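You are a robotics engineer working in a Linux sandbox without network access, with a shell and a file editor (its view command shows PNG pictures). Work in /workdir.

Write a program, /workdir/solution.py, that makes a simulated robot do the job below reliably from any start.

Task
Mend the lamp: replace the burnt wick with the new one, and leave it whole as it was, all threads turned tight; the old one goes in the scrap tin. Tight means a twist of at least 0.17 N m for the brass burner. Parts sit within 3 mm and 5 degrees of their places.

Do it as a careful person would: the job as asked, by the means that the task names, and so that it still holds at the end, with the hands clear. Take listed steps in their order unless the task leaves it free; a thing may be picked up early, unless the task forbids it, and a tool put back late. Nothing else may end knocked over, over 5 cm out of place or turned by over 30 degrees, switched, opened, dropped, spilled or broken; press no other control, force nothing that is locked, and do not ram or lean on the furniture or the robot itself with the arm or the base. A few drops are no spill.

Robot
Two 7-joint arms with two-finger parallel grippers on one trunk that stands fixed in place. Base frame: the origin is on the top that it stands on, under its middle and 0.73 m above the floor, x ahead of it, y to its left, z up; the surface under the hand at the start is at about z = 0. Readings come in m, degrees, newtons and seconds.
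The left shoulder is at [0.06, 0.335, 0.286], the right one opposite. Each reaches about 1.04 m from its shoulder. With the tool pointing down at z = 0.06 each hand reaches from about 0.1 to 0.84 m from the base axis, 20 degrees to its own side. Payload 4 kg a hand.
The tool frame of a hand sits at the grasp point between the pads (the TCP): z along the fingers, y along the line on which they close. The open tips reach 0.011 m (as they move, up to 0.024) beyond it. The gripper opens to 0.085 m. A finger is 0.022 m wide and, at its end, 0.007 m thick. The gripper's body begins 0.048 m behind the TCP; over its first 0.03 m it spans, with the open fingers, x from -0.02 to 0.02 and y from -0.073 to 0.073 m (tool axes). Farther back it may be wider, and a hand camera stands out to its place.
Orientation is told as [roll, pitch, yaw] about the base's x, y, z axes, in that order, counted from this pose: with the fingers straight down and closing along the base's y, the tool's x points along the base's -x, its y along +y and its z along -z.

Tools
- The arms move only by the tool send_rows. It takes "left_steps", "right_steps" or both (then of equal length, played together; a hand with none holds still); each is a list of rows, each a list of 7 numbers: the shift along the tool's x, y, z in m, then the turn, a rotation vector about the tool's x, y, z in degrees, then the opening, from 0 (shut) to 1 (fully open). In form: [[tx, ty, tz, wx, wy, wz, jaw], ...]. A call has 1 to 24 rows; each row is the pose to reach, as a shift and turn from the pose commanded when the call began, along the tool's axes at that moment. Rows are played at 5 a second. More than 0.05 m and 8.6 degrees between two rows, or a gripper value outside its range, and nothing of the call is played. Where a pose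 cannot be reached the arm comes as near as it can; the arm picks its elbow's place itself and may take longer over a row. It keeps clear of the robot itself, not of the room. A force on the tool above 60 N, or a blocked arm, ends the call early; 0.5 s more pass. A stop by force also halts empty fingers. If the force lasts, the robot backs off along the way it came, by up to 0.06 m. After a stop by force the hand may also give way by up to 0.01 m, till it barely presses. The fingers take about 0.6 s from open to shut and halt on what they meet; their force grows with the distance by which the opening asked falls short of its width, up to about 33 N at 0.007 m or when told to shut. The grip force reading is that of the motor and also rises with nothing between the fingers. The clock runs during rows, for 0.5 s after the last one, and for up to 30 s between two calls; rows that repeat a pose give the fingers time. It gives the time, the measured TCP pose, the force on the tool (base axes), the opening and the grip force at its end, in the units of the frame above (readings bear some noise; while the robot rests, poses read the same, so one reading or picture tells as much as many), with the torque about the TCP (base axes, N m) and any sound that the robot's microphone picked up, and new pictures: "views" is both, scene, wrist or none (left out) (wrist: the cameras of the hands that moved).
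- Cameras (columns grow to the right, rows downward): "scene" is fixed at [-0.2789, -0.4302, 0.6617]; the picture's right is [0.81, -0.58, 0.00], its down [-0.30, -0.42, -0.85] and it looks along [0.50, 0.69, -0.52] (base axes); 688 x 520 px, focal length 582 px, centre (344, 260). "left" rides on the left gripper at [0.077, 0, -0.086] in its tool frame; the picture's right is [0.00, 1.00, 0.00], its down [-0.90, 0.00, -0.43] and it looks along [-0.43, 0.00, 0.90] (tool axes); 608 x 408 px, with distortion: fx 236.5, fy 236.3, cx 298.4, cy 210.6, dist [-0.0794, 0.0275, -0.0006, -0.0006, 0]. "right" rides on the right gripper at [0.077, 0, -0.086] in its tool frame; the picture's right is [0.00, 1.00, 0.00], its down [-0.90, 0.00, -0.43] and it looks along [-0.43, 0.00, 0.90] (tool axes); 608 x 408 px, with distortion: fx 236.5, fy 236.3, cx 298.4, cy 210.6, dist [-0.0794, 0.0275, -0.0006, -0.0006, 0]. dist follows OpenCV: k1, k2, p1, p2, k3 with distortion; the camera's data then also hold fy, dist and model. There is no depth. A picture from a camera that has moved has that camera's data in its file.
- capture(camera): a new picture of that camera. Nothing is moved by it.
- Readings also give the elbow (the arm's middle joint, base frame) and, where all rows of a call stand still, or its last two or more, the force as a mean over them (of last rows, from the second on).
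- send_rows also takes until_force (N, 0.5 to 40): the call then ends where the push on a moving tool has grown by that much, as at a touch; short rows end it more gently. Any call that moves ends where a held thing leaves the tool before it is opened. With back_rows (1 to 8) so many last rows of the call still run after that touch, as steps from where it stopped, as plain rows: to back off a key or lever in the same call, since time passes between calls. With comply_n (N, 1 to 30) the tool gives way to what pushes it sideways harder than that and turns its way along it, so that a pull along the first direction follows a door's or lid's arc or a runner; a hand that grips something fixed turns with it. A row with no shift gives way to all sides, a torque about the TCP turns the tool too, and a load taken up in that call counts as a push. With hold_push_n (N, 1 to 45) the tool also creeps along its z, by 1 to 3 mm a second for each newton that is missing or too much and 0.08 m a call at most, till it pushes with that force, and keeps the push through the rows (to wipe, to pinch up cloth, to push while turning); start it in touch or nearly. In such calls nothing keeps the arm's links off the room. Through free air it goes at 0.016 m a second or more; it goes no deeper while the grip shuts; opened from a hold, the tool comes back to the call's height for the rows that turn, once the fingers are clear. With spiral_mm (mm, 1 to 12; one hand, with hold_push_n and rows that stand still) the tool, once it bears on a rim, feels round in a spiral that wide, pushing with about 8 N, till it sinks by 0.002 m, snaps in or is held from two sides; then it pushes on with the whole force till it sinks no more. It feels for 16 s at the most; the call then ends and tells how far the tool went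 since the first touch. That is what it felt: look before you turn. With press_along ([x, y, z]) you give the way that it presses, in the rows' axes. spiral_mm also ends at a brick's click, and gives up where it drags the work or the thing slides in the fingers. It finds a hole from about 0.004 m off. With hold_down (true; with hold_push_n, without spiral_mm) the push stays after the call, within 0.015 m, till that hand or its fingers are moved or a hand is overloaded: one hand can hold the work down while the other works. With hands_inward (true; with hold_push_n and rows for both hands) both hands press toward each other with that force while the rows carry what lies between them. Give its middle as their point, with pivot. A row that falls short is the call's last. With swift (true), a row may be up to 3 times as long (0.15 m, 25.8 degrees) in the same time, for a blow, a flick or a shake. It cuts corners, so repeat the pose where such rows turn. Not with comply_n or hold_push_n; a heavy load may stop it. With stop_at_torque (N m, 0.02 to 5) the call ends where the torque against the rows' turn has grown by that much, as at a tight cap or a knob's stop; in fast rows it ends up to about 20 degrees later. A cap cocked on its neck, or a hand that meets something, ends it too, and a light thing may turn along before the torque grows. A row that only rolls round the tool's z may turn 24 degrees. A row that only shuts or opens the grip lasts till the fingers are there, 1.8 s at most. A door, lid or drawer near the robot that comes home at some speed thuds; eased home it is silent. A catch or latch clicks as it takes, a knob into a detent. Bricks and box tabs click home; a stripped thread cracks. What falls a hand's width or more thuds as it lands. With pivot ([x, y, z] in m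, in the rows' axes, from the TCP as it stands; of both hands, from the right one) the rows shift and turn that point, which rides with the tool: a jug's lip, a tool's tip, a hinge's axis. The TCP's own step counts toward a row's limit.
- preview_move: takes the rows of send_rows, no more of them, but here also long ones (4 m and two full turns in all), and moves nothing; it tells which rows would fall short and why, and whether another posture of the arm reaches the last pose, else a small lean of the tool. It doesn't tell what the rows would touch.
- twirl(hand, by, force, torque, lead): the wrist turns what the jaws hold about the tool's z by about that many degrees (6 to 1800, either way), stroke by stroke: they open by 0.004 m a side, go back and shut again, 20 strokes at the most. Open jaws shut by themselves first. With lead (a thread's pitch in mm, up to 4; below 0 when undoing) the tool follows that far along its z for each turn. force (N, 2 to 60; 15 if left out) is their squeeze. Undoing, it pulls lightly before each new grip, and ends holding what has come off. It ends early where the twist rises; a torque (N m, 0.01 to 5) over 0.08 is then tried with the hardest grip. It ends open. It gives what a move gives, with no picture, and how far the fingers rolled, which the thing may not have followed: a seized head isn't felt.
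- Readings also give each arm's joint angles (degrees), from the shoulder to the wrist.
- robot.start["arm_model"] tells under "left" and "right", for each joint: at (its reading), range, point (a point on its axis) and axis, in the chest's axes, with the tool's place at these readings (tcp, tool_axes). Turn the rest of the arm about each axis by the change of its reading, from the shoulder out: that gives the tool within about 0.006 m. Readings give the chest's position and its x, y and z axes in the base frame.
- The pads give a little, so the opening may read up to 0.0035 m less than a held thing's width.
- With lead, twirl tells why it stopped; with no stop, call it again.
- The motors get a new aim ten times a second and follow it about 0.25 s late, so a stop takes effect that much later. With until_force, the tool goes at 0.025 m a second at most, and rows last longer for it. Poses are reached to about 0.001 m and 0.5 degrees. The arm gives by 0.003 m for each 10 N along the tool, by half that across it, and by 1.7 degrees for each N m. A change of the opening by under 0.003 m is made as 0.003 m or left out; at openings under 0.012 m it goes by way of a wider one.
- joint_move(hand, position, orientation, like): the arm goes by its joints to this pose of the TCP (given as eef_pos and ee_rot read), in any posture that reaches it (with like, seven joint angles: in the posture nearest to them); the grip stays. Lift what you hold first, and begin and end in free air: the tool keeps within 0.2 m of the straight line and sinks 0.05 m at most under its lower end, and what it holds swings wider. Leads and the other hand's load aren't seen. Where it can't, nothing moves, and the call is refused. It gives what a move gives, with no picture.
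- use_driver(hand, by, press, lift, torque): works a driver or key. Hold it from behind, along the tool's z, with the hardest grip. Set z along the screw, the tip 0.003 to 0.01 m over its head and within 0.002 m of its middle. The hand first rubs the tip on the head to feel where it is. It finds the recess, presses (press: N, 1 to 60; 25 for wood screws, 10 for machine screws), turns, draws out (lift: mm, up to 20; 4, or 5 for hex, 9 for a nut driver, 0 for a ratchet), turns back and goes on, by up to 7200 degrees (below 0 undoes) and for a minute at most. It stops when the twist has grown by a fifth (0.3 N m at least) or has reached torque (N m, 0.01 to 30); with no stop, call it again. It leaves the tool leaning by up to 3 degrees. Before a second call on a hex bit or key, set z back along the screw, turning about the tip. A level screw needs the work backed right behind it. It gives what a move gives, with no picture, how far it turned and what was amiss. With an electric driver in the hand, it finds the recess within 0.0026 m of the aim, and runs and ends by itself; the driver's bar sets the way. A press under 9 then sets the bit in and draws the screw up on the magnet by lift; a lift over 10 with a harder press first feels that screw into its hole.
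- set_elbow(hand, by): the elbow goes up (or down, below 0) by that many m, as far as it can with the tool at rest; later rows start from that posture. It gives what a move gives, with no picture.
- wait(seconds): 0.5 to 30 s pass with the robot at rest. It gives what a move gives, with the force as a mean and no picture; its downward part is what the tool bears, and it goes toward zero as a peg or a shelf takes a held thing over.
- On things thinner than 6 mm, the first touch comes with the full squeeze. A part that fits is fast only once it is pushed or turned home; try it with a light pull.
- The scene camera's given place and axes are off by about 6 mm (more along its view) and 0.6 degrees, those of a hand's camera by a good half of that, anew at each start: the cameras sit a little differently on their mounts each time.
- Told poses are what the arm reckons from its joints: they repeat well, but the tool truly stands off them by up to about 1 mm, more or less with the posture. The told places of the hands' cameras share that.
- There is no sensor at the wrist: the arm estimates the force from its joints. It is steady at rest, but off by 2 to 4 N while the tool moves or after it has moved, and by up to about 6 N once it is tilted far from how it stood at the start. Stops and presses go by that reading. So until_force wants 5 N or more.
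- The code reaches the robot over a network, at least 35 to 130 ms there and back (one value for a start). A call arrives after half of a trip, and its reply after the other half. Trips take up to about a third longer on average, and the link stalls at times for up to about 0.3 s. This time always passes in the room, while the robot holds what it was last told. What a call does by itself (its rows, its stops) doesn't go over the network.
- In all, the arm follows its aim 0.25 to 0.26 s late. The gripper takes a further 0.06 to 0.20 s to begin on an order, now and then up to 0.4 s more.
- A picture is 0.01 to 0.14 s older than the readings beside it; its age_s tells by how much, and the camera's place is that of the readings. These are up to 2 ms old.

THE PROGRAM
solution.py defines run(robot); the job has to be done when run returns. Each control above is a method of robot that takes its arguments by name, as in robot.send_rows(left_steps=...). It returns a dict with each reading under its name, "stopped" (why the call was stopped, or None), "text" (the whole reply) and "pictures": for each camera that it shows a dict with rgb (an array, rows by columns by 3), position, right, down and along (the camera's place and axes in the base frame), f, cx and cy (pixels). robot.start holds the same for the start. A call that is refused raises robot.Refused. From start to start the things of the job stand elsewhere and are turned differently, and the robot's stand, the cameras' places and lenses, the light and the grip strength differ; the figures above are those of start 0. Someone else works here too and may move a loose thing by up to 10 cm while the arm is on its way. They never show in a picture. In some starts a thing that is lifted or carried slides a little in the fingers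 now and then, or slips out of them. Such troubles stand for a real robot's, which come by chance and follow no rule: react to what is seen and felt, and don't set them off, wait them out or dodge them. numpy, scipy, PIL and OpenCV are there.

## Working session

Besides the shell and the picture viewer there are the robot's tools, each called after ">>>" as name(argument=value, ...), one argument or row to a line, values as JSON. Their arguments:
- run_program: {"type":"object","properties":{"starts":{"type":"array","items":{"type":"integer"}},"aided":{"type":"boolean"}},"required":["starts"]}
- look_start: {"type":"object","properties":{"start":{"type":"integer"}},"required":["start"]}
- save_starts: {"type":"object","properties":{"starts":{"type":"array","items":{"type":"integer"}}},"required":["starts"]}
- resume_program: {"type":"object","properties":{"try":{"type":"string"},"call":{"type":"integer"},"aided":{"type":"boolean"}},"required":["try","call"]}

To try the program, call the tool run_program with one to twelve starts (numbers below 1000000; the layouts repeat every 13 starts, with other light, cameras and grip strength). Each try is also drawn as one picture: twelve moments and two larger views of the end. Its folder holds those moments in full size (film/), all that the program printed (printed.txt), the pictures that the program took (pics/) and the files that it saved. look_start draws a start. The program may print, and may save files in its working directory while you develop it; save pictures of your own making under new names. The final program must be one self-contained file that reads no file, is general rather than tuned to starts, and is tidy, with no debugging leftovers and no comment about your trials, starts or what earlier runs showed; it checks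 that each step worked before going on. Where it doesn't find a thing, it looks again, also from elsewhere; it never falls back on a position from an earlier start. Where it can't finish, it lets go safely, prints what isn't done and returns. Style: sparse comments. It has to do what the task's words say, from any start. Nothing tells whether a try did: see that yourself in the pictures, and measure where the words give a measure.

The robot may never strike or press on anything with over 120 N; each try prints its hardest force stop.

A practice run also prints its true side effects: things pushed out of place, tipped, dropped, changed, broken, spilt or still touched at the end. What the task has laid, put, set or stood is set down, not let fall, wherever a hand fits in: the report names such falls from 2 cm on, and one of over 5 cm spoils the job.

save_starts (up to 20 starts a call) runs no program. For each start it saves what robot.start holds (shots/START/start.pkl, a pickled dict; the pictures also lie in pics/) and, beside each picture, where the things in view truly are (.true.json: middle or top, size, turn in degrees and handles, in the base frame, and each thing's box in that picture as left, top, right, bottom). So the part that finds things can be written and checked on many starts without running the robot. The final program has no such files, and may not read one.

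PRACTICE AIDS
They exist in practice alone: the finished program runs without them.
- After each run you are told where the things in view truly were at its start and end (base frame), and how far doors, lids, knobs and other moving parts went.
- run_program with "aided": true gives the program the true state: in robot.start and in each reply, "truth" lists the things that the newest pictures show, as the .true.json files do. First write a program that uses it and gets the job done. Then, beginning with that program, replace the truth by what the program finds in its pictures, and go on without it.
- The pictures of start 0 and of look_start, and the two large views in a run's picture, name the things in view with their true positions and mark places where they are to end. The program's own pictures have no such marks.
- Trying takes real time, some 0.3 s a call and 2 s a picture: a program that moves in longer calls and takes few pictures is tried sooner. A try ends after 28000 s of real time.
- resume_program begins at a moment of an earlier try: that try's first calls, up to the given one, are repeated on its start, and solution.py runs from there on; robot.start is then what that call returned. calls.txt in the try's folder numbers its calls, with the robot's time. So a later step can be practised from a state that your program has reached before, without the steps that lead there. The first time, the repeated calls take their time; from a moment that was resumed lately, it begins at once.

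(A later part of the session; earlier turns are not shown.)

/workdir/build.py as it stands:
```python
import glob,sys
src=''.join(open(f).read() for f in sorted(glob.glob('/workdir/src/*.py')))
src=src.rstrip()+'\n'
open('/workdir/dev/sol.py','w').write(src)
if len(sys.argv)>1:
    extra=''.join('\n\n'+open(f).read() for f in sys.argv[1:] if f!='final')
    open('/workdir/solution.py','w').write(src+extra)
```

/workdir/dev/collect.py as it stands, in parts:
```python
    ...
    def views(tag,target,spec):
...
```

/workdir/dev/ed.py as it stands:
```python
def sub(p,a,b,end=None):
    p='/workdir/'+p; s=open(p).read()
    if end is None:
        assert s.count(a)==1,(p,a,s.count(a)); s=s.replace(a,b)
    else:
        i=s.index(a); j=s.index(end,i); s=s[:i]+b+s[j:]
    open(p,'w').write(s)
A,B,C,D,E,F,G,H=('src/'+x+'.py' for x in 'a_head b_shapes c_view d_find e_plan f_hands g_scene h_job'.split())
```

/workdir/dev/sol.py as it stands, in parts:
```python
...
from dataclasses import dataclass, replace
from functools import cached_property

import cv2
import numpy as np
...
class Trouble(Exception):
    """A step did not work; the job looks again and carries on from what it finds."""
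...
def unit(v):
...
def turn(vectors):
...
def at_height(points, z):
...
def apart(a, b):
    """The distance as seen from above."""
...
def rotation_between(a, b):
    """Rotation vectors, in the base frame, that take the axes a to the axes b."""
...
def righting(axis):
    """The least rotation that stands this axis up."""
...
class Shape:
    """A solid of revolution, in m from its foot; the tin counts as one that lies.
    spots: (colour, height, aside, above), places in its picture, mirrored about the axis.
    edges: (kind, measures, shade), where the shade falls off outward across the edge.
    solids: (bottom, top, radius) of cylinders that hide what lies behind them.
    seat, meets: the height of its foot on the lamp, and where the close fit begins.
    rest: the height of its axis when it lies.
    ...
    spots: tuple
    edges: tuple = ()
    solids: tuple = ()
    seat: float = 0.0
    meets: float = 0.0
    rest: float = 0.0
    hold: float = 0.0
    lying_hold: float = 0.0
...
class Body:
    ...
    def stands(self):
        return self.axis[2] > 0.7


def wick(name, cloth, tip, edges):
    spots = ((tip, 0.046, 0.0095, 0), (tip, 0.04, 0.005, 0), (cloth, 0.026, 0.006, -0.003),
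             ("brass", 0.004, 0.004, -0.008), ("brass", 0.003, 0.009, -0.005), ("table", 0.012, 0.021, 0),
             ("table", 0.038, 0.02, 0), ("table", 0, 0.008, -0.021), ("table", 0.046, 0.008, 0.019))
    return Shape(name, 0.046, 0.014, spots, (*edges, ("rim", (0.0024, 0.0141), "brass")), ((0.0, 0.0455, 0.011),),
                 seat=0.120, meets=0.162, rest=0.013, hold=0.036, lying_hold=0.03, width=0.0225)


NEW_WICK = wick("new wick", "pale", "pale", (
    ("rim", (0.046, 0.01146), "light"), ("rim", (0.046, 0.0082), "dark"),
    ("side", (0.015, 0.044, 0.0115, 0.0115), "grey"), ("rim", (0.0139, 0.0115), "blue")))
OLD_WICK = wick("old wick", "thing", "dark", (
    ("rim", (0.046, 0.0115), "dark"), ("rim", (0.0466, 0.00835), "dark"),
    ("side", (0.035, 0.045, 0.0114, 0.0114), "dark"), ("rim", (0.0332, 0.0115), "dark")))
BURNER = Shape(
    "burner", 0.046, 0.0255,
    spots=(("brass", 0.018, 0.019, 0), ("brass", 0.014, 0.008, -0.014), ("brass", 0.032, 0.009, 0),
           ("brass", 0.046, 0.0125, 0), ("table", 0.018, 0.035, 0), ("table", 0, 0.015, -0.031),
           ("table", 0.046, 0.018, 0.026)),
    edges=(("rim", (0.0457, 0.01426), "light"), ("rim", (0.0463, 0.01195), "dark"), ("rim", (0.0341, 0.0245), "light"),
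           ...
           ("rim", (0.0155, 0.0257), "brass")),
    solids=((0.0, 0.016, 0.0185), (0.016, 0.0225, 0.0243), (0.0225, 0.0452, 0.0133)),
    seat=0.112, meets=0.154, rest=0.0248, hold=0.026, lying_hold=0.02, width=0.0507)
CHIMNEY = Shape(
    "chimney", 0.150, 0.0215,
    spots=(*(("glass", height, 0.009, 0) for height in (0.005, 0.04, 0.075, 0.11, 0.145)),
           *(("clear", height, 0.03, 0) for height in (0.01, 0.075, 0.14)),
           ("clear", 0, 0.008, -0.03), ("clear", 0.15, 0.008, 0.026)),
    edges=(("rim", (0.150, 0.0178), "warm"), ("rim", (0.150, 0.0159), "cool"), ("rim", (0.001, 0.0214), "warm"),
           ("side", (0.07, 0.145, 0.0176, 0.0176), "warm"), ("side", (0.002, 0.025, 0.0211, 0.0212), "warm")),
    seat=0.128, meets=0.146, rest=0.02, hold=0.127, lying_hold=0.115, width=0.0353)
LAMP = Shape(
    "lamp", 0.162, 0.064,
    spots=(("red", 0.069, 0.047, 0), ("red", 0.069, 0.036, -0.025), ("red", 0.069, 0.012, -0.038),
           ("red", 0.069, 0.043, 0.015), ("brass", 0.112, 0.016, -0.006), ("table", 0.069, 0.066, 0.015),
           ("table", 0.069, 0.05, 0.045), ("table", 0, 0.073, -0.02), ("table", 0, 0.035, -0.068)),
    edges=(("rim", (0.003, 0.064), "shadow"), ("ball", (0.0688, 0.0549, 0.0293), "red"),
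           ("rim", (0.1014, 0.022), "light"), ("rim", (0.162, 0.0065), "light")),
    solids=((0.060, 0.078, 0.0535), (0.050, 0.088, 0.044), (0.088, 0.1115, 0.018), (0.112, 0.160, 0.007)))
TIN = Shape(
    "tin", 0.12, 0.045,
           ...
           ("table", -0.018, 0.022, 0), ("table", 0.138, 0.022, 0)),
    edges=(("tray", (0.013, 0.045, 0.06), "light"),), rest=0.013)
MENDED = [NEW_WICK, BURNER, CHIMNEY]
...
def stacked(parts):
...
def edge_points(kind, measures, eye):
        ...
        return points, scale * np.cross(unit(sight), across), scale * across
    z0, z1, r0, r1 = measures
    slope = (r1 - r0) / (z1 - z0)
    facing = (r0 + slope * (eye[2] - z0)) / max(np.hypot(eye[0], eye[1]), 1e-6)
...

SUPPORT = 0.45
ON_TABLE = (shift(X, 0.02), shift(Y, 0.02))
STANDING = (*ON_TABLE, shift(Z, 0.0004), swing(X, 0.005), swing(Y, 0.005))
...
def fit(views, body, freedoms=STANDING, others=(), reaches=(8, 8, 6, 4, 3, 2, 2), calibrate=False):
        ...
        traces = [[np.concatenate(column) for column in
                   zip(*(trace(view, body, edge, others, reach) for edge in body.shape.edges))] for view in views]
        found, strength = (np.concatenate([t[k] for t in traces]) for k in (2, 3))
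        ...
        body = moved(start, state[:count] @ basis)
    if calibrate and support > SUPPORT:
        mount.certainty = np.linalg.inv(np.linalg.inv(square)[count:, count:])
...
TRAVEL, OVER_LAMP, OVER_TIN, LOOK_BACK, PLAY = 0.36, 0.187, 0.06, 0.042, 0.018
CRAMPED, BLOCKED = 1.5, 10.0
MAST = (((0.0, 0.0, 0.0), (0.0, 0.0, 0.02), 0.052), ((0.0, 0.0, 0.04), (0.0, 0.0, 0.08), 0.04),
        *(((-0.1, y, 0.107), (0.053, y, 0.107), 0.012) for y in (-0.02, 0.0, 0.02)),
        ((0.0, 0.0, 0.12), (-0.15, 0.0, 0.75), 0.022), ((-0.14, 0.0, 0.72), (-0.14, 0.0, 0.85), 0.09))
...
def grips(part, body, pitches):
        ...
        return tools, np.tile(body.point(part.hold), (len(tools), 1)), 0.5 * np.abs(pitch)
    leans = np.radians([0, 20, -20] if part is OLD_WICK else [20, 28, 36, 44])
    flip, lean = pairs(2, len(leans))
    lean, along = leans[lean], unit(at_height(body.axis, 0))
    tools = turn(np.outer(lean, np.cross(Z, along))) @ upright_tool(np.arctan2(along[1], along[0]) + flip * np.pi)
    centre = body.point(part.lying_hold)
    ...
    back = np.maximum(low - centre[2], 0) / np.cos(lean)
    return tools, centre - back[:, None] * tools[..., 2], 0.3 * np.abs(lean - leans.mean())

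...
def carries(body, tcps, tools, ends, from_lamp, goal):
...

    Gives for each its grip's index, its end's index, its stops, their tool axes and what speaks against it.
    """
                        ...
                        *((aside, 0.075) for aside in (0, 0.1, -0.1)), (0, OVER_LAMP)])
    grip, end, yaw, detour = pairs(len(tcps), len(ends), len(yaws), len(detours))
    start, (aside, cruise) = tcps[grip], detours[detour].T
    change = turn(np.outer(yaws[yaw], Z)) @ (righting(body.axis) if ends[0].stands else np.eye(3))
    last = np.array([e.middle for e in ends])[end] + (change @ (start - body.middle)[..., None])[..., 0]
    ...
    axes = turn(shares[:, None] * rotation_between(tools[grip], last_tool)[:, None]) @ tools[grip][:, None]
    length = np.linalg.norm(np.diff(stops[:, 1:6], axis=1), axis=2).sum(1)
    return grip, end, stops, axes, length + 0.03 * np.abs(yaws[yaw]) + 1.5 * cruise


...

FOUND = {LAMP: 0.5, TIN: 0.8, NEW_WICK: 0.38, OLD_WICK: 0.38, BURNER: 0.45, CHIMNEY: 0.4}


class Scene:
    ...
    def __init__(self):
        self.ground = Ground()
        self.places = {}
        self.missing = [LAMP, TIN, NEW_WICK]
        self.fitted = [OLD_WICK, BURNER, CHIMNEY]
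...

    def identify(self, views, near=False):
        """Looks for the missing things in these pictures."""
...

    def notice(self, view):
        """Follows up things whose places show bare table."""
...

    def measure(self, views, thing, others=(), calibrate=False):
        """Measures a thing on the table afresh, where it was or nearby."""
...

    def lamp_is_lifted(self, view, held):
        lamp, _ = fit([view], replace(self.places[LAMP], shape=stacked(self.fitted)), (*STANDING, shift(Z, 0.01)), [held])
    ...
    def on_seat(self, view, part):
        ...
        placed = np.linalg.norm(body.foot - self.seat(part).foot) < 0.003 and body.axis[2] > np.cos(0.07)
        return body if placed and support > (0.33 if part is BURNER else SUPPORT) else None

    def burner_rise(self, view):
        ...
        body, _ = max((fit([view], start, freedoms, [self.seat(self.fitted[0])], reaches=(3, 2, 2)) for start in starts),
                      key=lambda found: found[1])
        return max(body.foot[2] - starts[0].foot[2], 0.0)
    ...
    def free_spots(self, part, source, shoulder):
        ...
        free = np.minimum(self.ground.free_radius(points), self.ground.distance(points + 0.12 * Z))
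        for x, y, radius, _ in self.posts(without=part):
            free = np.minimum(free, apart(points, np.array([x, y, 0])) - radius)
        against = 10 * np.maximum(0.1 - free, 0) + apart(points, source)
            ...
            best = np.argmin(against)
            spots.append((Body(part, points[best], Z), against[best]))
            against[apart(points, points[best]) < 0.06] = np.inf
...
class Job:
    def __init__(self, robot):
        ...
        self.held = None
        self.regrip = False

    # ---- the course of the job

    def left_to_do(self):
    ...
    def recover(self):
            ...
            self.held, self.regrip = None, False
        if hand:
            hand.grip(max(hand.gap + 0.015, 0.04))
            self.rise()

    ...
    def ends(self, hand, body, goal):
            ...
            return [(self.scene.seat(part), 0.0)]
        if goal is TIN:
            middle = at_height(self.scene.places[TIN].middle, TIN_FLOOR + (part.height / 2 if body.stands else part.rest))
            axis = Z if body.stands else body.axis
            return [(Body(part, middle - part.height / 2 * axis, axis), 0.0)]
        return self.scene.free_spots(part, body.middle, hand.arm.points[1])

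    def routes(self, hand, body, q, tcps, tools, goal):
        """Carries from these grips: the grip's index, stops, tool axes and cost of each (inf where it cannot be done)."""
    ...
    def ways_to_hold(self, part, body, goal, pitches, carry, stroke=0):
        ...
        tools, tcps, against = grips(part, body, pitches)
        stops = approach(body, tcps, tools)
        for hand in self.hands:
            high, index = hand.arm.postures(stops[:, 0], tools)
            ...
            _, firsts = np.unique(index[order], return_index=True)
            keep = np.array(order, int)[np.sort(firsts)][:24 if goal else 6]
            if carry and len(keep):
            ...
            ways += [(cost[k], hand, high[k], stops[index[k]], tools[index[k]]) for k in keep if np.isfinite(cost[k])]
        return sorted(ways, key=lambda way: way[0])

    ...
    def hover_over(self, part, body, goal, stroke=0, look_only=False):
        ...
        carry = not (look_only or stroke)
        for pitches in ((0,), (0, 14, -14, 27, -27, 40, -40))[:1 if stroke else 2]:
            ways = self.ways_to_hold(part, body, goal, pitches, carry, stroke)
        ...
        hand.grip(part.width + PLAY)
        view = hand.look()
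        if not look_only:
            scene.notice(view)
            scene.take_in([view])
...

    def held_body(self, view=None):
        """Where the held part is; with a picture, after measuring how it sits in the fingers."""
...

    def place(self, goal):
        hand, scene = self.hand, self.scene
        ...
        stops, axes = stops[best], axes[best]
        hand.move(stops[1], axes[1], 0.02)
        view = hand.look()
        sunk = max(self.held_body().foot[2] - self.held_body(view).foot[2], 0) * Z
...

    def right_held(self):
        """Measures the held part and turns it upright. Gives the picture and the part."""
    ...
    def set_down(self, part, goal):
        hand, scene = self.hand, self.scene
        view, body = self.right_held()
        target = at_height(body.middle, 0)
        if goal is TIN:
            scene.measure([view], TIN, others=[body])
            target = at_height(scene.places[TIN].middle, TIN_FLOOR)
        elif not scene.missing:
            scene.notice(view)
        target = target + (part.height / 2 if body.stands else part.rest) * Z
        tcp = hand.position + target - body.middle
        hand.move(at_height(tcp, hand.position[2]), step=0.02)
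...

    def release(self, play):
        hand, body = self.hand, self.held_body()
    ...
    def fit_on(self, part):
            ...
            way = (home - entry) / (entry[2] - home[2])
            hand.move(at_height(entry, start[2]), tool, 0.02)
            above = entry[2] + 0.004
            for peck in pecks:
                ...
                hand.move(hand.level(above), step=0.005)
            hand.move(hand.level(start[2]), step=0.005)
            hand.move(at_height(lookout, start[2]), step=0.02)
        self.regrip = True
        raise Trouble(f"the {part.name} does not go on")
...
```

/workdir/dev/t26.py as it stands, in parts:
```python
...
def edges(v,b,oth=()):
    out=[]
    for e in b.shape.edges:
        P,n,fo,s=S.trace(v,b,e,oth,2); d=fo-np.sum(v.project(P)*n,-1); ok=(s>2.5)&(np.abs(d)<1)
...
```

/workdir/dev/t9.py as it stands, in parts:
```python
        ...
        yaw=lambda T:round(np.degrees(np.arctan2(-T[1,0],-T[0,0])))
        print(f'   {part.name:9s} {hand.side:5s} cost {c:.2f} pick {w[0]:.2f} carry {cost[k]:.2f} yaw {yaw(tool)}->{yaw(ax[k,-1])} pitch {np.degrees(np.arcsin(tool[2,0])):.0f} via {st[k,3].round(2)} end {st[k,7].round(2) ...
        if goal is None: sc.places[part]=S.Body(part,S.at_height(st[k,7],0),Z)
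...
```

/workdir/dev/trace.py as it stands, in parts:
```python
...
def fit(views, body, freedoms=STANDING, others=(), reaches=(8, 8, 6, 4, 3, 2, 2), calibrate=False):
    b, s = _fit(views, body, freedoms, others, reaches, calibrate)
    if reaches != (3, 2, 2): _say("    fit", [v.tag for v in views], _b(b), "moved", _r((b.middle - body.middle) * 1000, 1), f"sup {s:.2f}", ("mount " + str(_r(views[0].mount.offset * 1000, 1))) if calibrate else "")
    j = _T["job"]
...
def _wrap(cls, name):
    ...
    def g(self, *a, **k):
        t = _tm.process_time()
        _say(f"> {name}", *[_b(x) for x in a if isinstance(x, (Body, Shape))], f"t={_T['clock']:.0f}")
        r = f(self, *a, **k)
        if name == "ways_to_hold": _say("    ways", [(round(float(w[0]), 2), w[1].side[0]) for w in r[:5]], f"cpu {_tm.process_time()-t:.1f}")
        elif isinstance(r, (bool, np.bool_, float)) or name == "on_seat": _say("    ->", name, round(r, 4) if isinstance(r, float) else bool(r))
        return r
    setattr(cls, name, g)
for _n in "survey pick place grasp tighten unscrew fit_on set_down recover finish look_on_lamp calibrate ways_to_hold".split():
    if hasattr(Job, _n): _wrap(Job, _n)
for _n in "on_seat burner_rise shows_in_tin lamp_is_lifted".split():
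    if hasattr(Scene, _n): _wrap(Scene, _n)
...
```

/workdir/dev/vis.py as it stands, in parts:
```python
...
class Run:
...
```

```bash
cd /workdir && cp -r src tmp/src_021 && cat > tmp/e1.py <<'E'
import sys; sys.path.insert(0,'/workdir/dev')
from ed import *
sub(B,'''    edges: (kind, measures, shade), where the shade falls off outward across the edge.
''','''    edges, outline: (kind, measures, shade) when it stands and when it lies; the shade falls off outward.
''')
sub(B,'''    seat, meets: the height''','''    likely, enough: the likeness and the share of its edges at which it counts as seen.
    seat, meets: the height''')
sub(B,'''    edges: tuple = ()
    solids: tuple = ()
''','''    edges: tuple = ()
    outline: tuple = ()
    solids: tuple = ()
    likely: float = 0.38
    enough: float = 0.45
''')
sub(B,'''        return self.axis[2] > 0.7

''','''        return self.axis[2] > 0.7

    @property
    def edges(self):
        return self.shape.edges if self.stands else self.shape.outline

''')
sub(B,'def wick(name, cloth, tip, edges):','def wick(name, cloth, tip, shade, edges):')
sub(B,'''    return Shape(name, 0.046, 0.014, spots, (*edges, ("rim", (0.0024, 0.0141), "brass")), ((0.0, 0.0455, 0.011),),
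                 seat=''','''    outline = (("end", (0.0, 0.0141), "brass"), ("side", (0.004, 0.013, 0.0115, 0.0115), "brass"),
               ("side", (0.015, 0.029, 0.0115, 0.0115), shade), ("side", (0.032, 0.045, 0.0115, 0.0115), shade),
               ("end", (0.046, 0.0115), shade))
    return Shape(name, 0.046, 0.014, spots, (*edges, ("rim", (0.0024, 0.0141), "brass")), outline, ((0.0, 0.0455, 0.011),),
                 seat=''')
sub(B,'wick("new wick", "pale", "pale", (','wick("new wick", "pale", "pale", "blue", (')
sub(B,'wick("old wick", "thing", "dark", (','wick("old wick", "thing", "dark", "grey", (')
sub(B,'''    solids=((0.0, 0.016, 0.0185), (0.016, 0.0225, 0.0243), (0.0225, 0.0452, 0.0133)),
    seat''','''    outline=(("end", (0.0, 0.0185), "brass"), ("side", (0.001, 0.013, 0.0185, 0.0185), "brass"),
             ("side", (0.016, 0.0225, 0.0255, 0.0255), "brass"), ("side", (0.037, 0.045, 0.0142, 0.0142), "brass"),
             ("end", (0.046, 0.0142), "brass")),
    solids=((0.0, 0.016, 0.0185), (0.016, 0.0225, 0.0243), (0.0225, 0.0452, 0.0133)),
    likely=0.45, enough=0.33, seat''')
sub(B,'''    seat=0.128, meets''','''    outline=(("end", (0.0, 0.021), "grey"), ("side", (0.003, 0.038, 0.0205, 0.0205), "grey"),
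             ("side", (0.056, 0.1, 0.0166, 0.0166), "grey"), ("side", (0.115, 0.147, 0.0166, 0.0166), "grey"),
             ("end", (0.15, 0.017), "grey")),
    likely=0.4, enough=0.35, seat=0.128, meets''')
sub(B,'(0.112, 0.160, 0.007)))','(0.112, 0.160, 0.007)),\n    likely=0.5)')
sub(B,'    edges=(("tray", (0.013, 0.045, 0.06), "light"),), rest=0.013)','    outline=(("tray", (0.013, 0.045, 0.06), "light"),), likely=0.8, rest=0.013)')
sub(C,'''    z0, z1, r0, r1 = measures
''','''    if kind == "end":
        way = 1 if measures[0] else -1
        angle = np.arctan2(eye[1], eye[0]) + np.pi * (way * (eye[2] - measures[0]) > 0) + np.linspace(-1, 1, 16)
        ring = np.stack([np.cos(angle), np.sin(angle), 0 * angle], -1)
        return ring * measures[1] + measures[0] * Z, np.cross(Z, ring), way * Z + 0 * ring
    z0, z1, r0, r1 = measures
''')
sub(C,'SUPPORT = 0.45\n','')
sub(C,'for edge in body.shape.edges))]','for edge in start.edges))]')
sub(C,'support > SUPPORT:','support > body.shape.enough:')
sub(G,'''FOUND = {LAMP: 0.5, TIN: 0.8, NEW_WICK: 0.38, OLD_WICK: 0.38, BURNER: 0.45, CHIMNEY: 0.4}

''','')
sub(G,'''        self.places = {}
''','''        self.places, self.bumps = {}, []
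''')
sub(G,'    def identify(','''    def guesses(self, views, thing, near=None):
        """The likeliest place of the thing in each posture that it can have, with its score."""
        avoid = [(body.middle, other.radius + 0.008) for other, body in self.places.items()
                 if other is not thing and other not in self.missing]
        postures = [lying for lying, edges in ((False, thing.edges), (True, thing.outline)) if edges]
        return [find(views, self.ground, thing, avoid, near, lying) for lying in postures]

    def identify(self, views, near=False):
        """Looks for the missing things in these pictures."""
        for thing in list(self.missing):
            old = self.places.get(thing)
            if near and old is None:
                continue
            guesses = self.guesses(views, thing, old.middle if near else None)
            score, body = max((guess for guess in guesses if not near or guess[1].stands == old.stands), key=itemgetter(0))
            if score > thing.likely * (0.8 if near else 1):
                self.places[thing] = body
                self.missing.remove(thing)

''','    def notice(')
sub(G,'    def measure(','''    def refine(self, views, body, others, calibrate):
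        thing = body.shape
        if body.stands:
            start = Body(stacked(self.fitted) if thing is LAMP else thing, at_height(body.top, 0), Z)
            body, support = fit(views, start, STANDING, others, calibrate=calibrate)
            return replace(body, shape=thing), support
        middle, axis = at_height(body.middle, thing.rest), unit(at_height(body.axis, 0))
        starts = [Body(thing, middle - thing.height / 2 * way, way) for way in (axis, -axis)[:1 if thing is TIN else 2]]
        return max((fit(views, start, LYING, others, reaches=(20, 14, 10, 7, 4, 3, 2, 2)) for start in starts), key=itemgetter(1))

    def measure(self, views, thing, others=(), calibrate=False):
        """Measures a thing on the table afresh, where it was or nearby."""
        old = self.places[thing]
        body, support = self.refine(views, old, others, calibrate)
        if support < thing.enough + 0.1 * (not old.stands):
            guesses = [guess for score, guess in self.guesses(views[-1:], thing, old.middle) if score > 0.6 * thing.likely]
            body, support = max([(body, support), *(self.refine(views, guess, others, calibrate) for guess in guesses)],
                                key=itemgetter(1))
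        if support < thing.enough:
            self.lose(thing)
            raise Trouble(f"the {thing.name} is not to be seen")
        self.places[thing] = body
        if apart(body.middle, old.middle) > 0.02 or thing is not TIN and body.axis @ old.axis < 0.9:
            raise Trouble(f"the {thing.name} has moved")

''','    def lamp_is_lifted(')
sub(G,'support > (0.33 if part is BURNER else SUPPORT) else','support > part.enough else')
sub(G,'''                      key=lambda found: found[1])''','''                      key=itemgetter(1))''')
sub(G,'''        for x, y, radius, _ in self.posts(without=part):
''','''        for x, y, radius, _ in self.posts(without=part) + self.bumps:
''')
sub(G,'spots.append((Body(part, points[best], Z), against[best]))','spots.append((points[best], against[best]))')
sub(A,'from functools import cached_property\n','from functools import cached_property\nfrom operator import itemgetter\n')
# grips and carries
sub(E,'''    leans = np.radians([0, 20, -20] if part is OLD_WICK else [20, 28, 36, 44])
    flip, lean = pairs(2, len(leans))
    lean, along = leans[lean], unit(at_height(body.axis, 0))
''','''    flip, lean = pairs(2, len(LEANS))
    lean, along = LEANS[lean], unit(at_height(body.axis, 0))
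''')
sub(E,'0.3 * np.abs(lean - leans.mean())','0.3 * np.abs(lean - (0 if part is OLD_WICK else LEANS[-2]))')
sub(E,'CRAMPED, BLOCKED = 1.5, 10.0\n','CRAMPED, BLOCKED = 1.5, 10.0\nLEANS = np.radians([-20, 0, 20, 28, 36, 44])\n')
sub(E,'''    Gives for each its grip's index''','''    A lying body is stood up only by a hand that leans toward its top; where it is laid down again, such a grip must fit.
    Gives for each its grip's index''')
sub(E,'''    grip, end, yaw, detour = pairs(len(tcps), len(ends), len(yaws), len(detours))
''','''    upright, leans = np.array([e.stands for e in ends]), np.arcsin(np.clip(-tools[..., 2] @ body.axis, -1, 1))
    choices = np.array(pairs(len(tcps), len(ends), len(yaws), len(detours)))
    grip, end, yaw, detour = choices[:, ~upright[choices[1]] | (leans[choices[0]] > 0.25)]
''')
sub(E,'(righting(body.axis) if ends[0].stands else np.eye(3))','np.where(upright[end, None, None], righting(body.axis), np.eye(3))')
sub(E,'''    length = np.linalg.norm(np.diff''','''    laid = ~upright[end] & (goal is None)
    stops[laid, -1] = last[laid]
    axes[laid, -1] = turn(np.cross(Z, change[laid] @ body.axis) * (LEANS[-3] - leans[grip[laid], None])) @ last_tool[laid]
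    length = np.linalg.norm(np.diff''')
sub(E,'+ 1.5 * cruise\n','+ 1.5 * cruise + 3 * laid\n')
sub(H,'''        if goal is TIN:
            middle = at_height(self.scene''','''        if goal is TIN:
            spots, axes = [(at_height(self.scene.places[TIN].middle, TIN_FLOOR), 0.0)], [Z if body.stands else body.axis]
        else:
            spots, axes = self.scene.free_spots(part, body.middle, hand.arm.points[1]), [Z] if body.stands else [Z, body.axis]
        return [(resting(part, spot, axis), against) for spot, against in spots for axis in axes]

''','    def routes(')
sub(B,'def wick(','''def resting(shape, spot, axis):
    """The shape standing or lying with its middle over this spot of a surface."""
    if axis[2] > 0.7:
        return Body(shape, spot, Z)
    axis = unit(at_height(axis, 0))
    return Body(shape, spot + shape.rest * Z - shape.height / 2 * axis, axis)


def wick(''')
sub(G,'''        middle, axis = at_height(body.middle, thing.rest), unit(at_height(body.axis, 0))
        starts = [Body(thing, middle - thing.height / 2 * way, way) for way in (axis, -axis)[:1 if thing is TIN else 2]]
''','''        starts = [resting(thing, at_height(body.middle, 0), way * body.axis) for way in (1, -1)]
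''')
sub(G,'''thing is not TIN and body.axis @ old.axis < 0.9''','''thing is not TIN and body.axis @ old.axis < 0.9''')
sub(H,'keep = np.array(order, int)[np.sort(firsts)][:24 if goal else 6]','keep = np.array(order, int)[np.sort(firsts)][:24 if goal else 6 if body.stands else 12]')
sub(H,'return sorted(ways, key=lambda way: way[0])','return sorted(ways, key=itemgetter(0))')
sub(H,'[:1 if stroke else 2]:','[:2 if body.stands and not stroke else 1]:')
sub(H,'''        stops = approach(body, tcps, tools)
''','''        for tool in self.failed_tools:
            against = against + ramp(np.linalg.norm(rotation_between(tool, tools), axis=1), 1.0, 0.3)
        stops = approach(body, tcps, tools)
''')
sub(H,'''        self.regrip = False

    # ---- the course''','''        self.regrip = False
        self.failed_tools = []

    # ---- the course''')
sub(H,'''        if hand:
            hand.grip(max''','''        if hand:
            self.failed_tools.append(hand.tool)
            hand.grip(max''')
sub(H,'    def held_body(','''    def held_body(self):
        position, tool = self.hand.position, self.hand.tool
        return Body(self.held.shape, position + tool @ self.held.foot, tool @ self.held.axis)

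    def check_hold(self):
        """Measures how the part sits in the fingers; one that is not made out is taken to hang from their tips."""
        hand, part, view = self.hand, self.held.shape, self.hand.look()
        if hand.gap < 0.012:
            raise Trouble(f"the {part.name} has slipped out")
        position, tool, body = hand.position, hand.tool, self.held_body()
        closing = tool[:, 1]

        def refit(start, play=10, reaches=(8, 6, 4, 3, 2, 2)):
            across = np.cross(closing, start.axis)
            freedoms = (shift(across, 0.001 * play), shift(start.axis, 0.0003 * play), swing(closing, 0.004 * play),
                        shift(closing, 0.0003), swing(across, 0.003))
            return fit([view], start, freedoms, reaches=reaches)

        def hanging(height, angle=0.0):
            axis = turn(angle * closing) @ body.axis
            return Body(part, position - height * axis, axis)

        steady, support = refit(body, 1, (4, 3, 2, 2))
        heights = np.linspace(part.height + 0.014, part.hold - 0.012, 9)
        slid, _ = max((refit(start) for start in (body, *map(hanging, heights))), key=itemgetter(1))
        angles = np.linspace(-0.36, 0.36, 13)
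        starts = (slid, *(hanging((position - slid.foot) @ slid.axis, angle) for angle in angles))
        slid, better = max((refit(start) for start in starts), key=itemgetter(1))
        if better > max(support + 0.12, part.enough):
            steady = body = slid
        elif support < part.enough:
            steady = body = hanging(heights[0])
        self.held = Body(part, (body.foot - position) @ tool, body.axis @ tool)
        self.regrip |= part is not OLD_WICK and (position - body.foot) @ body.axis > part.hold + 0.01
        return view, steady

''','    def place(')
sub(H,'''        hand.move(stops[1], axes[1], 0.02)
''','''        sunk = 0 * Z
        for _ in range(3):
            hand.move(stops[1] + sunk, axes[1], 0.02)
            expected = self.held_body()
            view, body = self.check_hold()
            if body.foot[2] > expected.foot[2] - 0.004:
                break
            sunk = sunk + (expected.foot[2] - body.foot[2]) * Z
        if goal and self.regrip:
            raise Trouble(f"the {part.name} has slid in the fingers")
        if goal:
            scene.notice(view)
        for position, tool in zip(stops[2:6], axes[2:6]):
            hand.move(position + sunk, tool, 0.02)
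        if goal is LAMP:
            self.fit_on(part)
        else:
            self.set_down(part, goal)
        self.regrip, self.failed_tools = False, []

''','    def right_held(')
sub(H,'''            view = hand.look()
            body = self.held_body(view)
''','''            view, body = self.check_hold()
''')
sub(H,'''        target = target + (part.height / 2 if body.stands else part.rest) * Z
''','''        tcp = hand.position + resting(part, target, body.axis).middle - body.middle
        hand.move(at_height(tcp, max(hand.position[2], tcp[2] + 0.03)), step=0.02)
        touched = hand.feel(tcp + 0.005 * Z) or hand.feel(at_height(tcp, max(tcp[2] - 0.055, 0.01)), step=GENTLE)
        if not touched or hand.position[2] > tcp[2] + 0.008:
            scene.bumps.append((*target[:2], 0.0, 0.0))
            hand.move(hand.position + 0.035 * Z, step=0.02)
            raise Trouble(f"the {part.name} did not come to rest")
        body = self.release(0.012)
        view = hand.look()
        if goal is TIN and scene.shows_in_tin(view):
            scene.scrapped = True
        else:
            scene.places[part] = resting(part, at_height(body.middle, 0), body.axis)
            scene.measure([view], part)

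''','    def release(')
sub(H,'''            view, body = self.right_held()
            scene.measure([view], LAMP, others=[body])
''','''            view, body = self.right_held()
            if self.regrip:
                raise Trouble(f"the {part.name} has slid in the fingers")
            scene.measure([view], LAMP, others=[body])
''')
sub(H,'''            hand.move(at_height(entry, start[2]), tool, 0.02)
''','''            clear = start[2] + max(OVER_LAMP - 0.005 - body.foot[2], 0)
            hand.move(at_height(entry, clear), tool, 0.02)
''')
sub(H,'''            hand.move(hand.level(start[2]), step=0.005)
            hand.move(at_height(lookout, start[2]), step=0.02)
''','''            hand.move(hand.level(clear), step=0.005)
            hand.move(at_height(lookout, clear), step=0.02)
''')
E
python3 tmp/e1.py && python3 build.py && grep -n "SUPPORT\|FOUND" src/* dev/trace.py dev/vis.py; sed -i 's/for e in b.shape.edges:/for e in b.edges:/' dev/vis.py dev/t26.py dev/t19.py; python3 dev/t26.py
```

```text
021_start26 68 0.66 [0.2569 0.1468 0.02  ] [ 0.8685 -0.4957 -0.0005] 16:0.50(+0.1) 24:0.54(-0.2) 24:1.00(-0.4) 24:0.96(-0.1) 16:0.06(+0.0) 0.04s
021_start26 68 0.41 [0.2566 0.1477 0.02  ] [-0.8393  0.5437  0.0002] 16:0.00(+0.0) 24:0.25(-0.3) 24:0.71(-0.2) 24:0.50(+0.1) 16:0.56(+0.0) 0.03s
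021_start26 314 0.59 [0.2565 0.1441 0.02  ] [ 0.8649 -0.502  -0.0003] 16:0.38(+0.1) 24:0.54(-0.3) 24:0.92(-0.5) 24:0.92(+0.0) 16:0.12(+0.4) 0.03s
021_start26 314 0.39 [0.2559 0.1447 0.02  ] [-0.8343  0.5513  0.0003] 16:0.00(+0.0) 24:0.21(+0.2) 24:0.58(-0.2) 24:0.46(+0.2) 16:0.56(+0.0) 0.03s
021_start26 348 0.57 [0.2581 0.1469 0.02  ] [ 0.857  -0.5153 -0.001 ] 16:0.31(-0.4) 24:0.42(+0.2) 24:0.50(-0.3) 24:0.75(-0.4) 16:0.88(-0.2) 0.03s
021_start26 348 0.45 [0.2577 0.1469 0.02  ] [-0.8147  0.5799  0.0023] 16:0.69(-0.1) 24:0.29(-0.2) 24:0.46(-0.2) 24:0.46(+0.4) 16:0.50(+0.3) 0.03s
021_start31 70 0.93 [0.3153 0.0863 0.0199] [-0.3197 -0.9475 -0.0039] 16:0.94(-0.1) 24:0.71(-0.4) 24:0.92(-0.5) 24:1.00(-0.5) 16:1.00(-0.1) 0.03s
021_start31 70 0.65 [0.3162 0.0861 0.0199] [0.2595 0.9658 0.0027] 16:0.62(-0.5) 24:0.50(-0.2) 24:0.75(-0.2) 24:0.50(-0.2) 16:1.00(-0.1) 0.03s
021_start31 346 0.93 [0.3153 0.086  0.0197] [-0.309  -0.951  -0.0077] 16:1.00(-0.1) 24:0.88(-0.2) 24:0.88(-0.2) 24:0.96(+0.1) 16:1.00(-0.2) 0.03s
021_start31 346 0.39 [0.316  0.0873 0.0199] [0.247  0.969  0.0032] 16:0.19(-0.2) 24:0.21(+0.1) 24:0.46(-0.2) 24:0.33(+0.1) 16:0.88(-0.0) 0.03s
021_start31 415 0.92 [0.3157 0.085  0.0203] [-0.3164 -0.9484 -0.0224] 16:1.00(+0.2) 24:1.00(-0.2) 24:0.79(-0.4) 24:0.96(-0.1) 16:1.00(+0.1) 0.03s
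021_start31 415 0.40 [0.3157 0.0858 0.02  ] [0.2533 0.9674 0.003 ] 16:0.75(-0.0) 24:0.25(-0.1) 24:0.46(+0.1) 24:0.46(+0.1) 16:0.12(+0.2) 0.03s
021_start28 231 0.88 [ 0.1761 -0.054   0.013 ] [ 0.434   0.9009 -0.    ] 4:0.00(+0.0) 0:0.00(+0.0) 18:0.83(-0.1) 24:1.00(-0.1) 16:1.00(+0.0) 0.03s
021_start28 231 0.93 [ 0.178  -0.0496  0.013 ] [-0.4442 -0.8959 -0.0023] 16:0.94(-0.0) 24:1.00(+0.3) 23:1.00(-0.1) 5:0.40(-0.6) 0:0.00(+0.0) 0.03s
021_start28 233 0.00 [ 0.18  -0.047  0.013] [0.3624 0.932  0.    ] 0:0.00(+0.0) 0:0.00(+0.0) 0:0.00(+0.0) 0:0.00(+0.0) 0:0.00(+0.0) 0.01s
021_start28 233 0.00 [ 0.18  -0.047  0.013] [-0.3624 -0.932  -0.    ] 0:0.00(+0.0) 0:0.00(+0.0) 0:0.00(+0.0) 0:0.00(+0.0) 0:0.00(+0.0) 0.01s
021_start28 237 0.84 [ 0.1797 -0.0455  0.0129] [0.4705 0.8824 0.0022] 16:0.50(-0.4) 24:0.62(-0.4) 24:0.96(-0.2) 24:0.88(-0.3) 16:1.00(-0.2) 0.03s
021_start28 237 0.58 [ 0.1796 -0.0463  0.013 ] [-0.4716 -0.8818  0.001 ] 16:0.94(-0.1) 24:1.00(+0.0) 24:0.92(-0.2) 24:0.00(+0.0) 16:0.00(+0.0) 0.03s
021_start28 240 0.98 [ 0.1809 -0.0461  0.013 ] [ 0.4601  0.8879 -0.0002] 16:1.00(+0.0) 24:1.00(-0.7) 24:1.00(+0.0) 24:0.92(-0.2) 16:1.00(-0.0) 0.03s
021_start28 240 0.71 [ 0.1811 -0.0458  0.013 ] [-0.4749 -0.8801  0.0006] 16:1.00(-0.0) 24:1.00(+0.2) 24:1.00(-0.0) 24:0.17(+0.2) 16:0.38(+0.3) 0.03s
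021_start36 227 0.59 [ 0.1688 -0.0869  0.013 ] [-0.3267  0.9451  0.0055] 16:1.00(+0.0) 24:0.50(-0.5) 24:0.88(-0.2) 24:0.50(+0.1) 16:0.00(+0.0) 0.03s
021_start36 227 0.47 [ 0.1639 -0.0887  0.013 ] [ 0.0276 -0.9996 -0.0015] 16:0.69(-0.3) 24:0.71(-0.2) 24:0.29(-0.1) 24:0.42(-0.3) 16:0.25(-0.7) 0.03s
021_start36 229 0.64 [ 0.1681 -0.0838  0.013 ] [-0.3911  0.9203  0.0078] 16:0.50(+0.0) 24:1.00(-0.5) 24:0.96(-0.0) 24:0.46(-0.1) 16:0.00(+0.0) 0.03s
021_start36 229 0.59 [ 0.1708 -0.0904  0.013 ] [ 0.3725 -0.928  -0.006 ] 16:0.81(-0.1) 24:1.00(+0.3) 24:0.96(+0.1) 24:0.04(+0.9) 16:0.00(+0.0) 0.03s
021_start36 233 0.84 [ 0.1688 -0.0901  0.013 ] [-0.4314  0.9021  0.0033] 16:0.94(-0.1) 24:1.00(-0.0) 24:1.00(+0.1) 24:1.00(+0.1) 16:0.00(+0.0) 0.03s
021_start36 233 0.71 [ 0.1635 -0.079   0.013 ] [ 0.416  -0.9094 -0.0022] 16:0.00(+0.0) 24:0.42(-0.5) 24:1.00(+0.1) 24:1.00(+0.1) 16:1.00(-0.0) 0.03s
```

```bash
cd /workdir && cat > tmp/e2.py <<'E'
import sys; sys.path.insert(0,'/workdir/dev')
from ed import *
sub(G,'''        starts = [resting(thing, at_height(body.middle, 0), way * body.axis)''','''        size = views[0].focal[0] * thing.radius / np.linalg.norm(body.middle - views[0].centre)
        reaches = np.ceil(np.geomspace(min(0.6 * size, 20), 1.5, 8))
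        same, reverse = (max((fit(views, resting(thing, at_height(body.middle + along * axis, 0), axis), LYING, others, reaches)
                              for along in (0, 0.008, -0.008)), key=itemgetter(1)) for axis in (body.axis, -body.axis))
        return reverse if reverse[1] > same[1] + 0.1 else same

''','    def measure(')
sub('dev/trace.py','if reaches != (3, 2, 2): _say','if tuple(reaches) in ((8, 8, 6, 4, 3, 2, 2), (4, 3, 2, 2)): _say')
sub('dev/trace.py','''elif isinstance(r, (bool''','''elif name == "refine": _say("    -> refine", _b(r[0]), f"sup {r[1]:.2f}") if not r[0].stands else 0
        elif name == "check_hold": _say("    -> hold", r[0].tag, _b(r[1]), "tcp at", round(float((self.hand.position - r[1].foot) @ r[1].axis), 4), "best", round(max(f["support"] for f in _T["fits"][-25:]), 2), "regrip" if self.regrip else "")
        elif isinstance(r, (bool''')
sub('dev/trace.py','calibrate ways_to_hold"','calibrate ways_to_hold check_hold"')
sub('dev/trace.py','shows_in_tin lamp_is_lifted"','shows_in_tin lamp_is_lifted refine"')
sub('dev/trace.py','''        _say(f"> {name}", *[''','''        if name not in ("refine", "check_hold"): _say(f"> {name}", *[''')
E
python3 tmp/e2.py && python3 build.py && cat > dev/t29.py <<'E'
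from t26 import *
sc=S.Scene()
for r,sh,c,ang,ns in (('021_start26',S.CHIMNEY,(.257,.146),-.56,(68,314,348)),('021_start31',S.CHIMNEY,(.315,.086),-1.85,(70,346,415)),('021_start28',S.NEW_WICK,(.18,-.047),1.2,(231,237,240)),('021_start36',S.NEW_WICK,(.171,-.09),1.9,(227,229,233))):
    R=Run(r)
    for n in ns:
        v=R.view(n); b0=lying(sh,np.add(c,(.003,-.004)),ang+.13)
        for b in (b0,flip(b0)):
            b,s=sc.refine([v],b,(),False); print(r,n,f'{s:.2f}',b.middle,b.axis)
# in-hand
R=Run('021_start19')
class H: pass
for n in (56,61,319,324,340,362,398,405):
    j=R.job(n); v=R.view(n); h=H(); h.position,h.tool,h.gap=v.tool_position,v.tool_axes,.035; h.look=lambda:v; j.hand=h; j.regrip=False
    j.held=S.Body(S.CHIMNEY,np.array([0,0,.127]),-S.Z); t=time.time()
    _,b=j.check_hold(); print(n,b.middle,np.degrees(np.arccos(b.axis[2])).round(1),j.regrip,[ (o.get('centre'),o.get('tilt')) for k,o in R.truth(n).items() if 'chim' in k],edges(v,b),f'{time.time()-t:.1f}s')
E
python3 dev/t29.py
```

```text
021_start26 68 0.65 [0.2569 0.1467 0.02  ] [ 0.8707 -0.4918 -0.0002]
021_start26 68 0.65 [0.2569 0.1467 0.02  ] [ 0.8707 -0.4918 -0.0002]
021_start26 314 0.62 [0.2564 0.1441 0.02  ] [ 0.8652 -0.5014 -0.0002]
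021_start26 314 0.62 [0.2564 0.1441 0.02  ] [ 0.8652 -0.5014 -0.0002]
021_start26 348 0.63 [0.2582 0.147  0.02  ] [ 0.8596 -0.511  -0.0017]
021_start26 348 0.63 [0.2582 0.147  0.02  ] [ 0.8596 -0.511  -0.0017]
021_start31 70 0.92 [0.3154 0.0862 0.0199] [-0.3157 -0.9488 -0.0059]
021_start31 70 0.92 [0.3154 0.0862 0.0199] [-0.3157 -0.9488 -0.0059]
021_start31 346 0.94 [0.3153 0.0861 0.0197] [-0.3082 -0.9513 -0.008 ]
021_start31 346 0.94 [0.3153 0.0861 0.0197] [-0.3082 -0.9513 -0.008 ]
021_start31 415 0.94 [0.3157 0.085  0.0203] [-0.316  -0.9485 -0.0226]
021_start31 415 0.94 [0.3157 0.085  0.0203] [-0.316  -0.9485 -0.0226]
021_start28 231 0.90 [ 0.1761 -0.0543  0.013 ] [0.4172 0.9088 0.0018]
021_start28 231 0.93 [ 0.1781 -0.0499  0.013 ] [-0.4165 -0.9091 -0.0033]
021_start28 237 0.89 [ 0.1798 -0.0456  0.0129] [0.4467 0.8947 0.0034]
021_start28 237 0.89 [ 0.1798 -0.0456  0.0129] [0.4467 0.8947 0.0034]
021_start28 240 0.95 [ 0.181  -0.0462  0.013 ] [ 0.4392  0.8984 -0.0002]
021_start28 240 0.95 [ 0.181  -0.0462  0.013 ] [ 0.4392  0.8984 -0.0002]
021_start36 227 0.60 [ 0.1694 -0.0865  0.013 ] [-0.409   0.9125  0.0024]
021_start36 227 0.60 [ 0.1707 -0.09    0.013 ] [ 0.4067 -0.9136  0.0015]
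021_start36 229 0.86 [ 0.1702 -0.0889  0.0129] [-0.3972  0.9177  0.0022]
021_start36 229 0.86 [ 0.1702 -0.0889  0.0129] [-0.3972  0.9177  0.0022]
021_start36 233 0.84 [ 0.1688 -0.0902  0.013 ] [-0.4423  0.8969  0.001 ]
021_start36 233 0.84 [ 0.1688 -0.0902  0.013 ] [-0.4423  0.8969  0.001 ]
56 [ 0.019  -0.1497  0.2617] 0.2 False [([0.019, -0.15, 0.261], 0)] 31:1.00(-0.2) 34:0.85(-0.2) 48:0.44(-0.1) 9:1.00(+0.1) 24:0.88(-0.1) 0.5s
61 [ 0.1504 -0.1803  0.1091] 0.3 False [([0.15, -0.18, 0.109], 0)] 30:1.00(-0.4) 34:0.97(-0.2) 48:0.65(-0.1) 9:0.33(-0.1) 24:0.67(-0.7) 0.5s
319 [ 0.1492 -0.1802  0.0754] 0.1 True [([0.15, -0.181, 0.075], 0)] 28:0.96(-0.0) 33:1.00(-0.0) 48:0.33(+0.1) 18:0.00(+0.0) 24:0.21(+0.8) 0.5s
324 [ 0.0599 -0.1504  0.2264] 0.1 True [([0.06, -0.151, 0.226], 1)] 28:1.00(+0.1) 33:1.00(-0.1) 48:0.44(-0.2) 18:0.00(+0.0) 24:0.00(+0.0) 0.5s
340 [ 0.0366 -0.1499  0.2351] 18.9 True [([0.077, -0.15, 0.229], 15)] 28:0.21(+0.2) 33:0.21(-0.1) 48:0.75(-0.0) 18:0.00(+0.0) 24:0.92(+0.3) 0.5s
362 [ 0.0373 -0.1503  0.2337] 20.1 True [([0.078, -0.15, 0.229], 15)] 29:0.17(-0.2) 33:0.21(+0.2) 48:0.71(+0.0) 18:0.00(+0.0) 24:1.00(+0.5) 0.5s
398 [ 0.1624 -0.075   0.0867] 23.7 True [([0.15, -0.075, 0.079], 12)] 28:0.46(-0.1) 33:0.64(+0.1) 48:0.23(-0.2) 23:0.65(+0.1) 24:0.04(+1.0) 0.5s
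405 [ 0.164  -0.0738  0.1206] 24.1 True [([0.151, -0.074, 0.112], 12)] 28:0.54(-0.0) 33:0.52(+0.1) 48:0.40(+0.2) 24:0.46(-0.0) 24:0.71(-0.3) 0.5s
```

```bash
cd /workdir && cat > tmp/e3.py <<'E'
import sys; sys.path.insert(0,'/workdir/dev')
from ed import *
sub(H,'        def hanging(','''        def best(tops, axes):
            return max((refit(Body(part, top - part.height * axis, axis)) for top in tops for axis in axes), key=itemgetter(1))

        steady, support = refit(body, 1, (4, 3, 2, 2))
        tops = position + np.outer(np.linspace(-0.014, part.height - part.hold + 0.012, 9), body.axis)
        slid, _ = best([body.top, *tops], [body.axis])
        slid, better = best([slid.top], turn(np.outer(np.linspace(-0.4, 0.4, 17), closing)) @ body.axis)
        if better > max(support + 0.12, part.enough):
            steady = body = slid
        elif support < part.enough:
            steady = body = replace(body, foot=tops[0] - part.height * body.axis)
''','        self.held = Body(part, (body.foot - position)')
E
python3 tmp/e3.py && python3 build.py && python3 dev/t29.py | tail -8
```

```text
56 [ 0.019  -0.1497  0.2617] 0.2 False [([0.019, -0.15, 0.261], 0)] 31:1.00(-0.2) 34:0.85(-0.2) 48:0.44(-0.1) 9:1.00(+0.1) 24:0.88(-0.1) 0.6s
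61 [ 0.1504 -0.1803  0.1091] 0.3 False [([0.15, -0.18, 0.109], 0)] 30:1.00(-0.4) 34:0.97(-0.2) 48:0.65(-0.1) 9:0.33(-0.1) 24:0.67(-0.7) 0.6s
319 [ 0.1491 -0.1802  0.0754] 0.2 True [([0.15, -0.181, 0.075], 0)] 28:0.96(+0.0) 33:1.00(+0.0) 48:0.35(+0.1) 18:0.00(+0.0) 24:0.21(+0.7) 0.5s
324 [ 0.0599 -0.1504  0.2264] 0.1 True [([0.06, -0.151, 0.226], 1)] 28:1.00(+0.1) 33:1.00(-0.1) 48:0.44(-0.2) 18:0.00(+0.0) 24:0.00(+0.0) 0.6s
340 [ 0.0908 -0.15    0.2311] 25.2 True [([0.077, -0.15, 0.229], 15)] 30:0.80(-0.3) 35:0.89(-0.2) 48:0.15(-0.1) 24:0.71(-0.3) 0:0.00(+0.0) 0.5s
362 [ 0.0917 -0.1504  0.2316] 25.5 True [([0.078, -0.15, 0.229], 15)] 30:0.77(-0.3) 35:0.83(-0.1) 48:0.15(+0.4) 24:0.79(-0.3) 0:0.00(+0.0) 0.5s
398 [ 0.1499 -0.075   0.0791] 12.8 True [([0.15, -0.075, 0.079], 12)] 28:1.00(-0.2) 33:1.00(-0.1) 48:0.35(-0.2) 18:0.00(+0.0) 24:0.67(+0.0) 0.5s
405 [ 0.1558 -0.0739  0.1126] 15.9 True [([0.151, -0.074, 0.112], 12)] 30:1.00(-0.4) 33:1.00(-0.2) 48:0.17(+0.1) 19:0.00(+0.0) 24:0.88(+0.1) 0.6s
```

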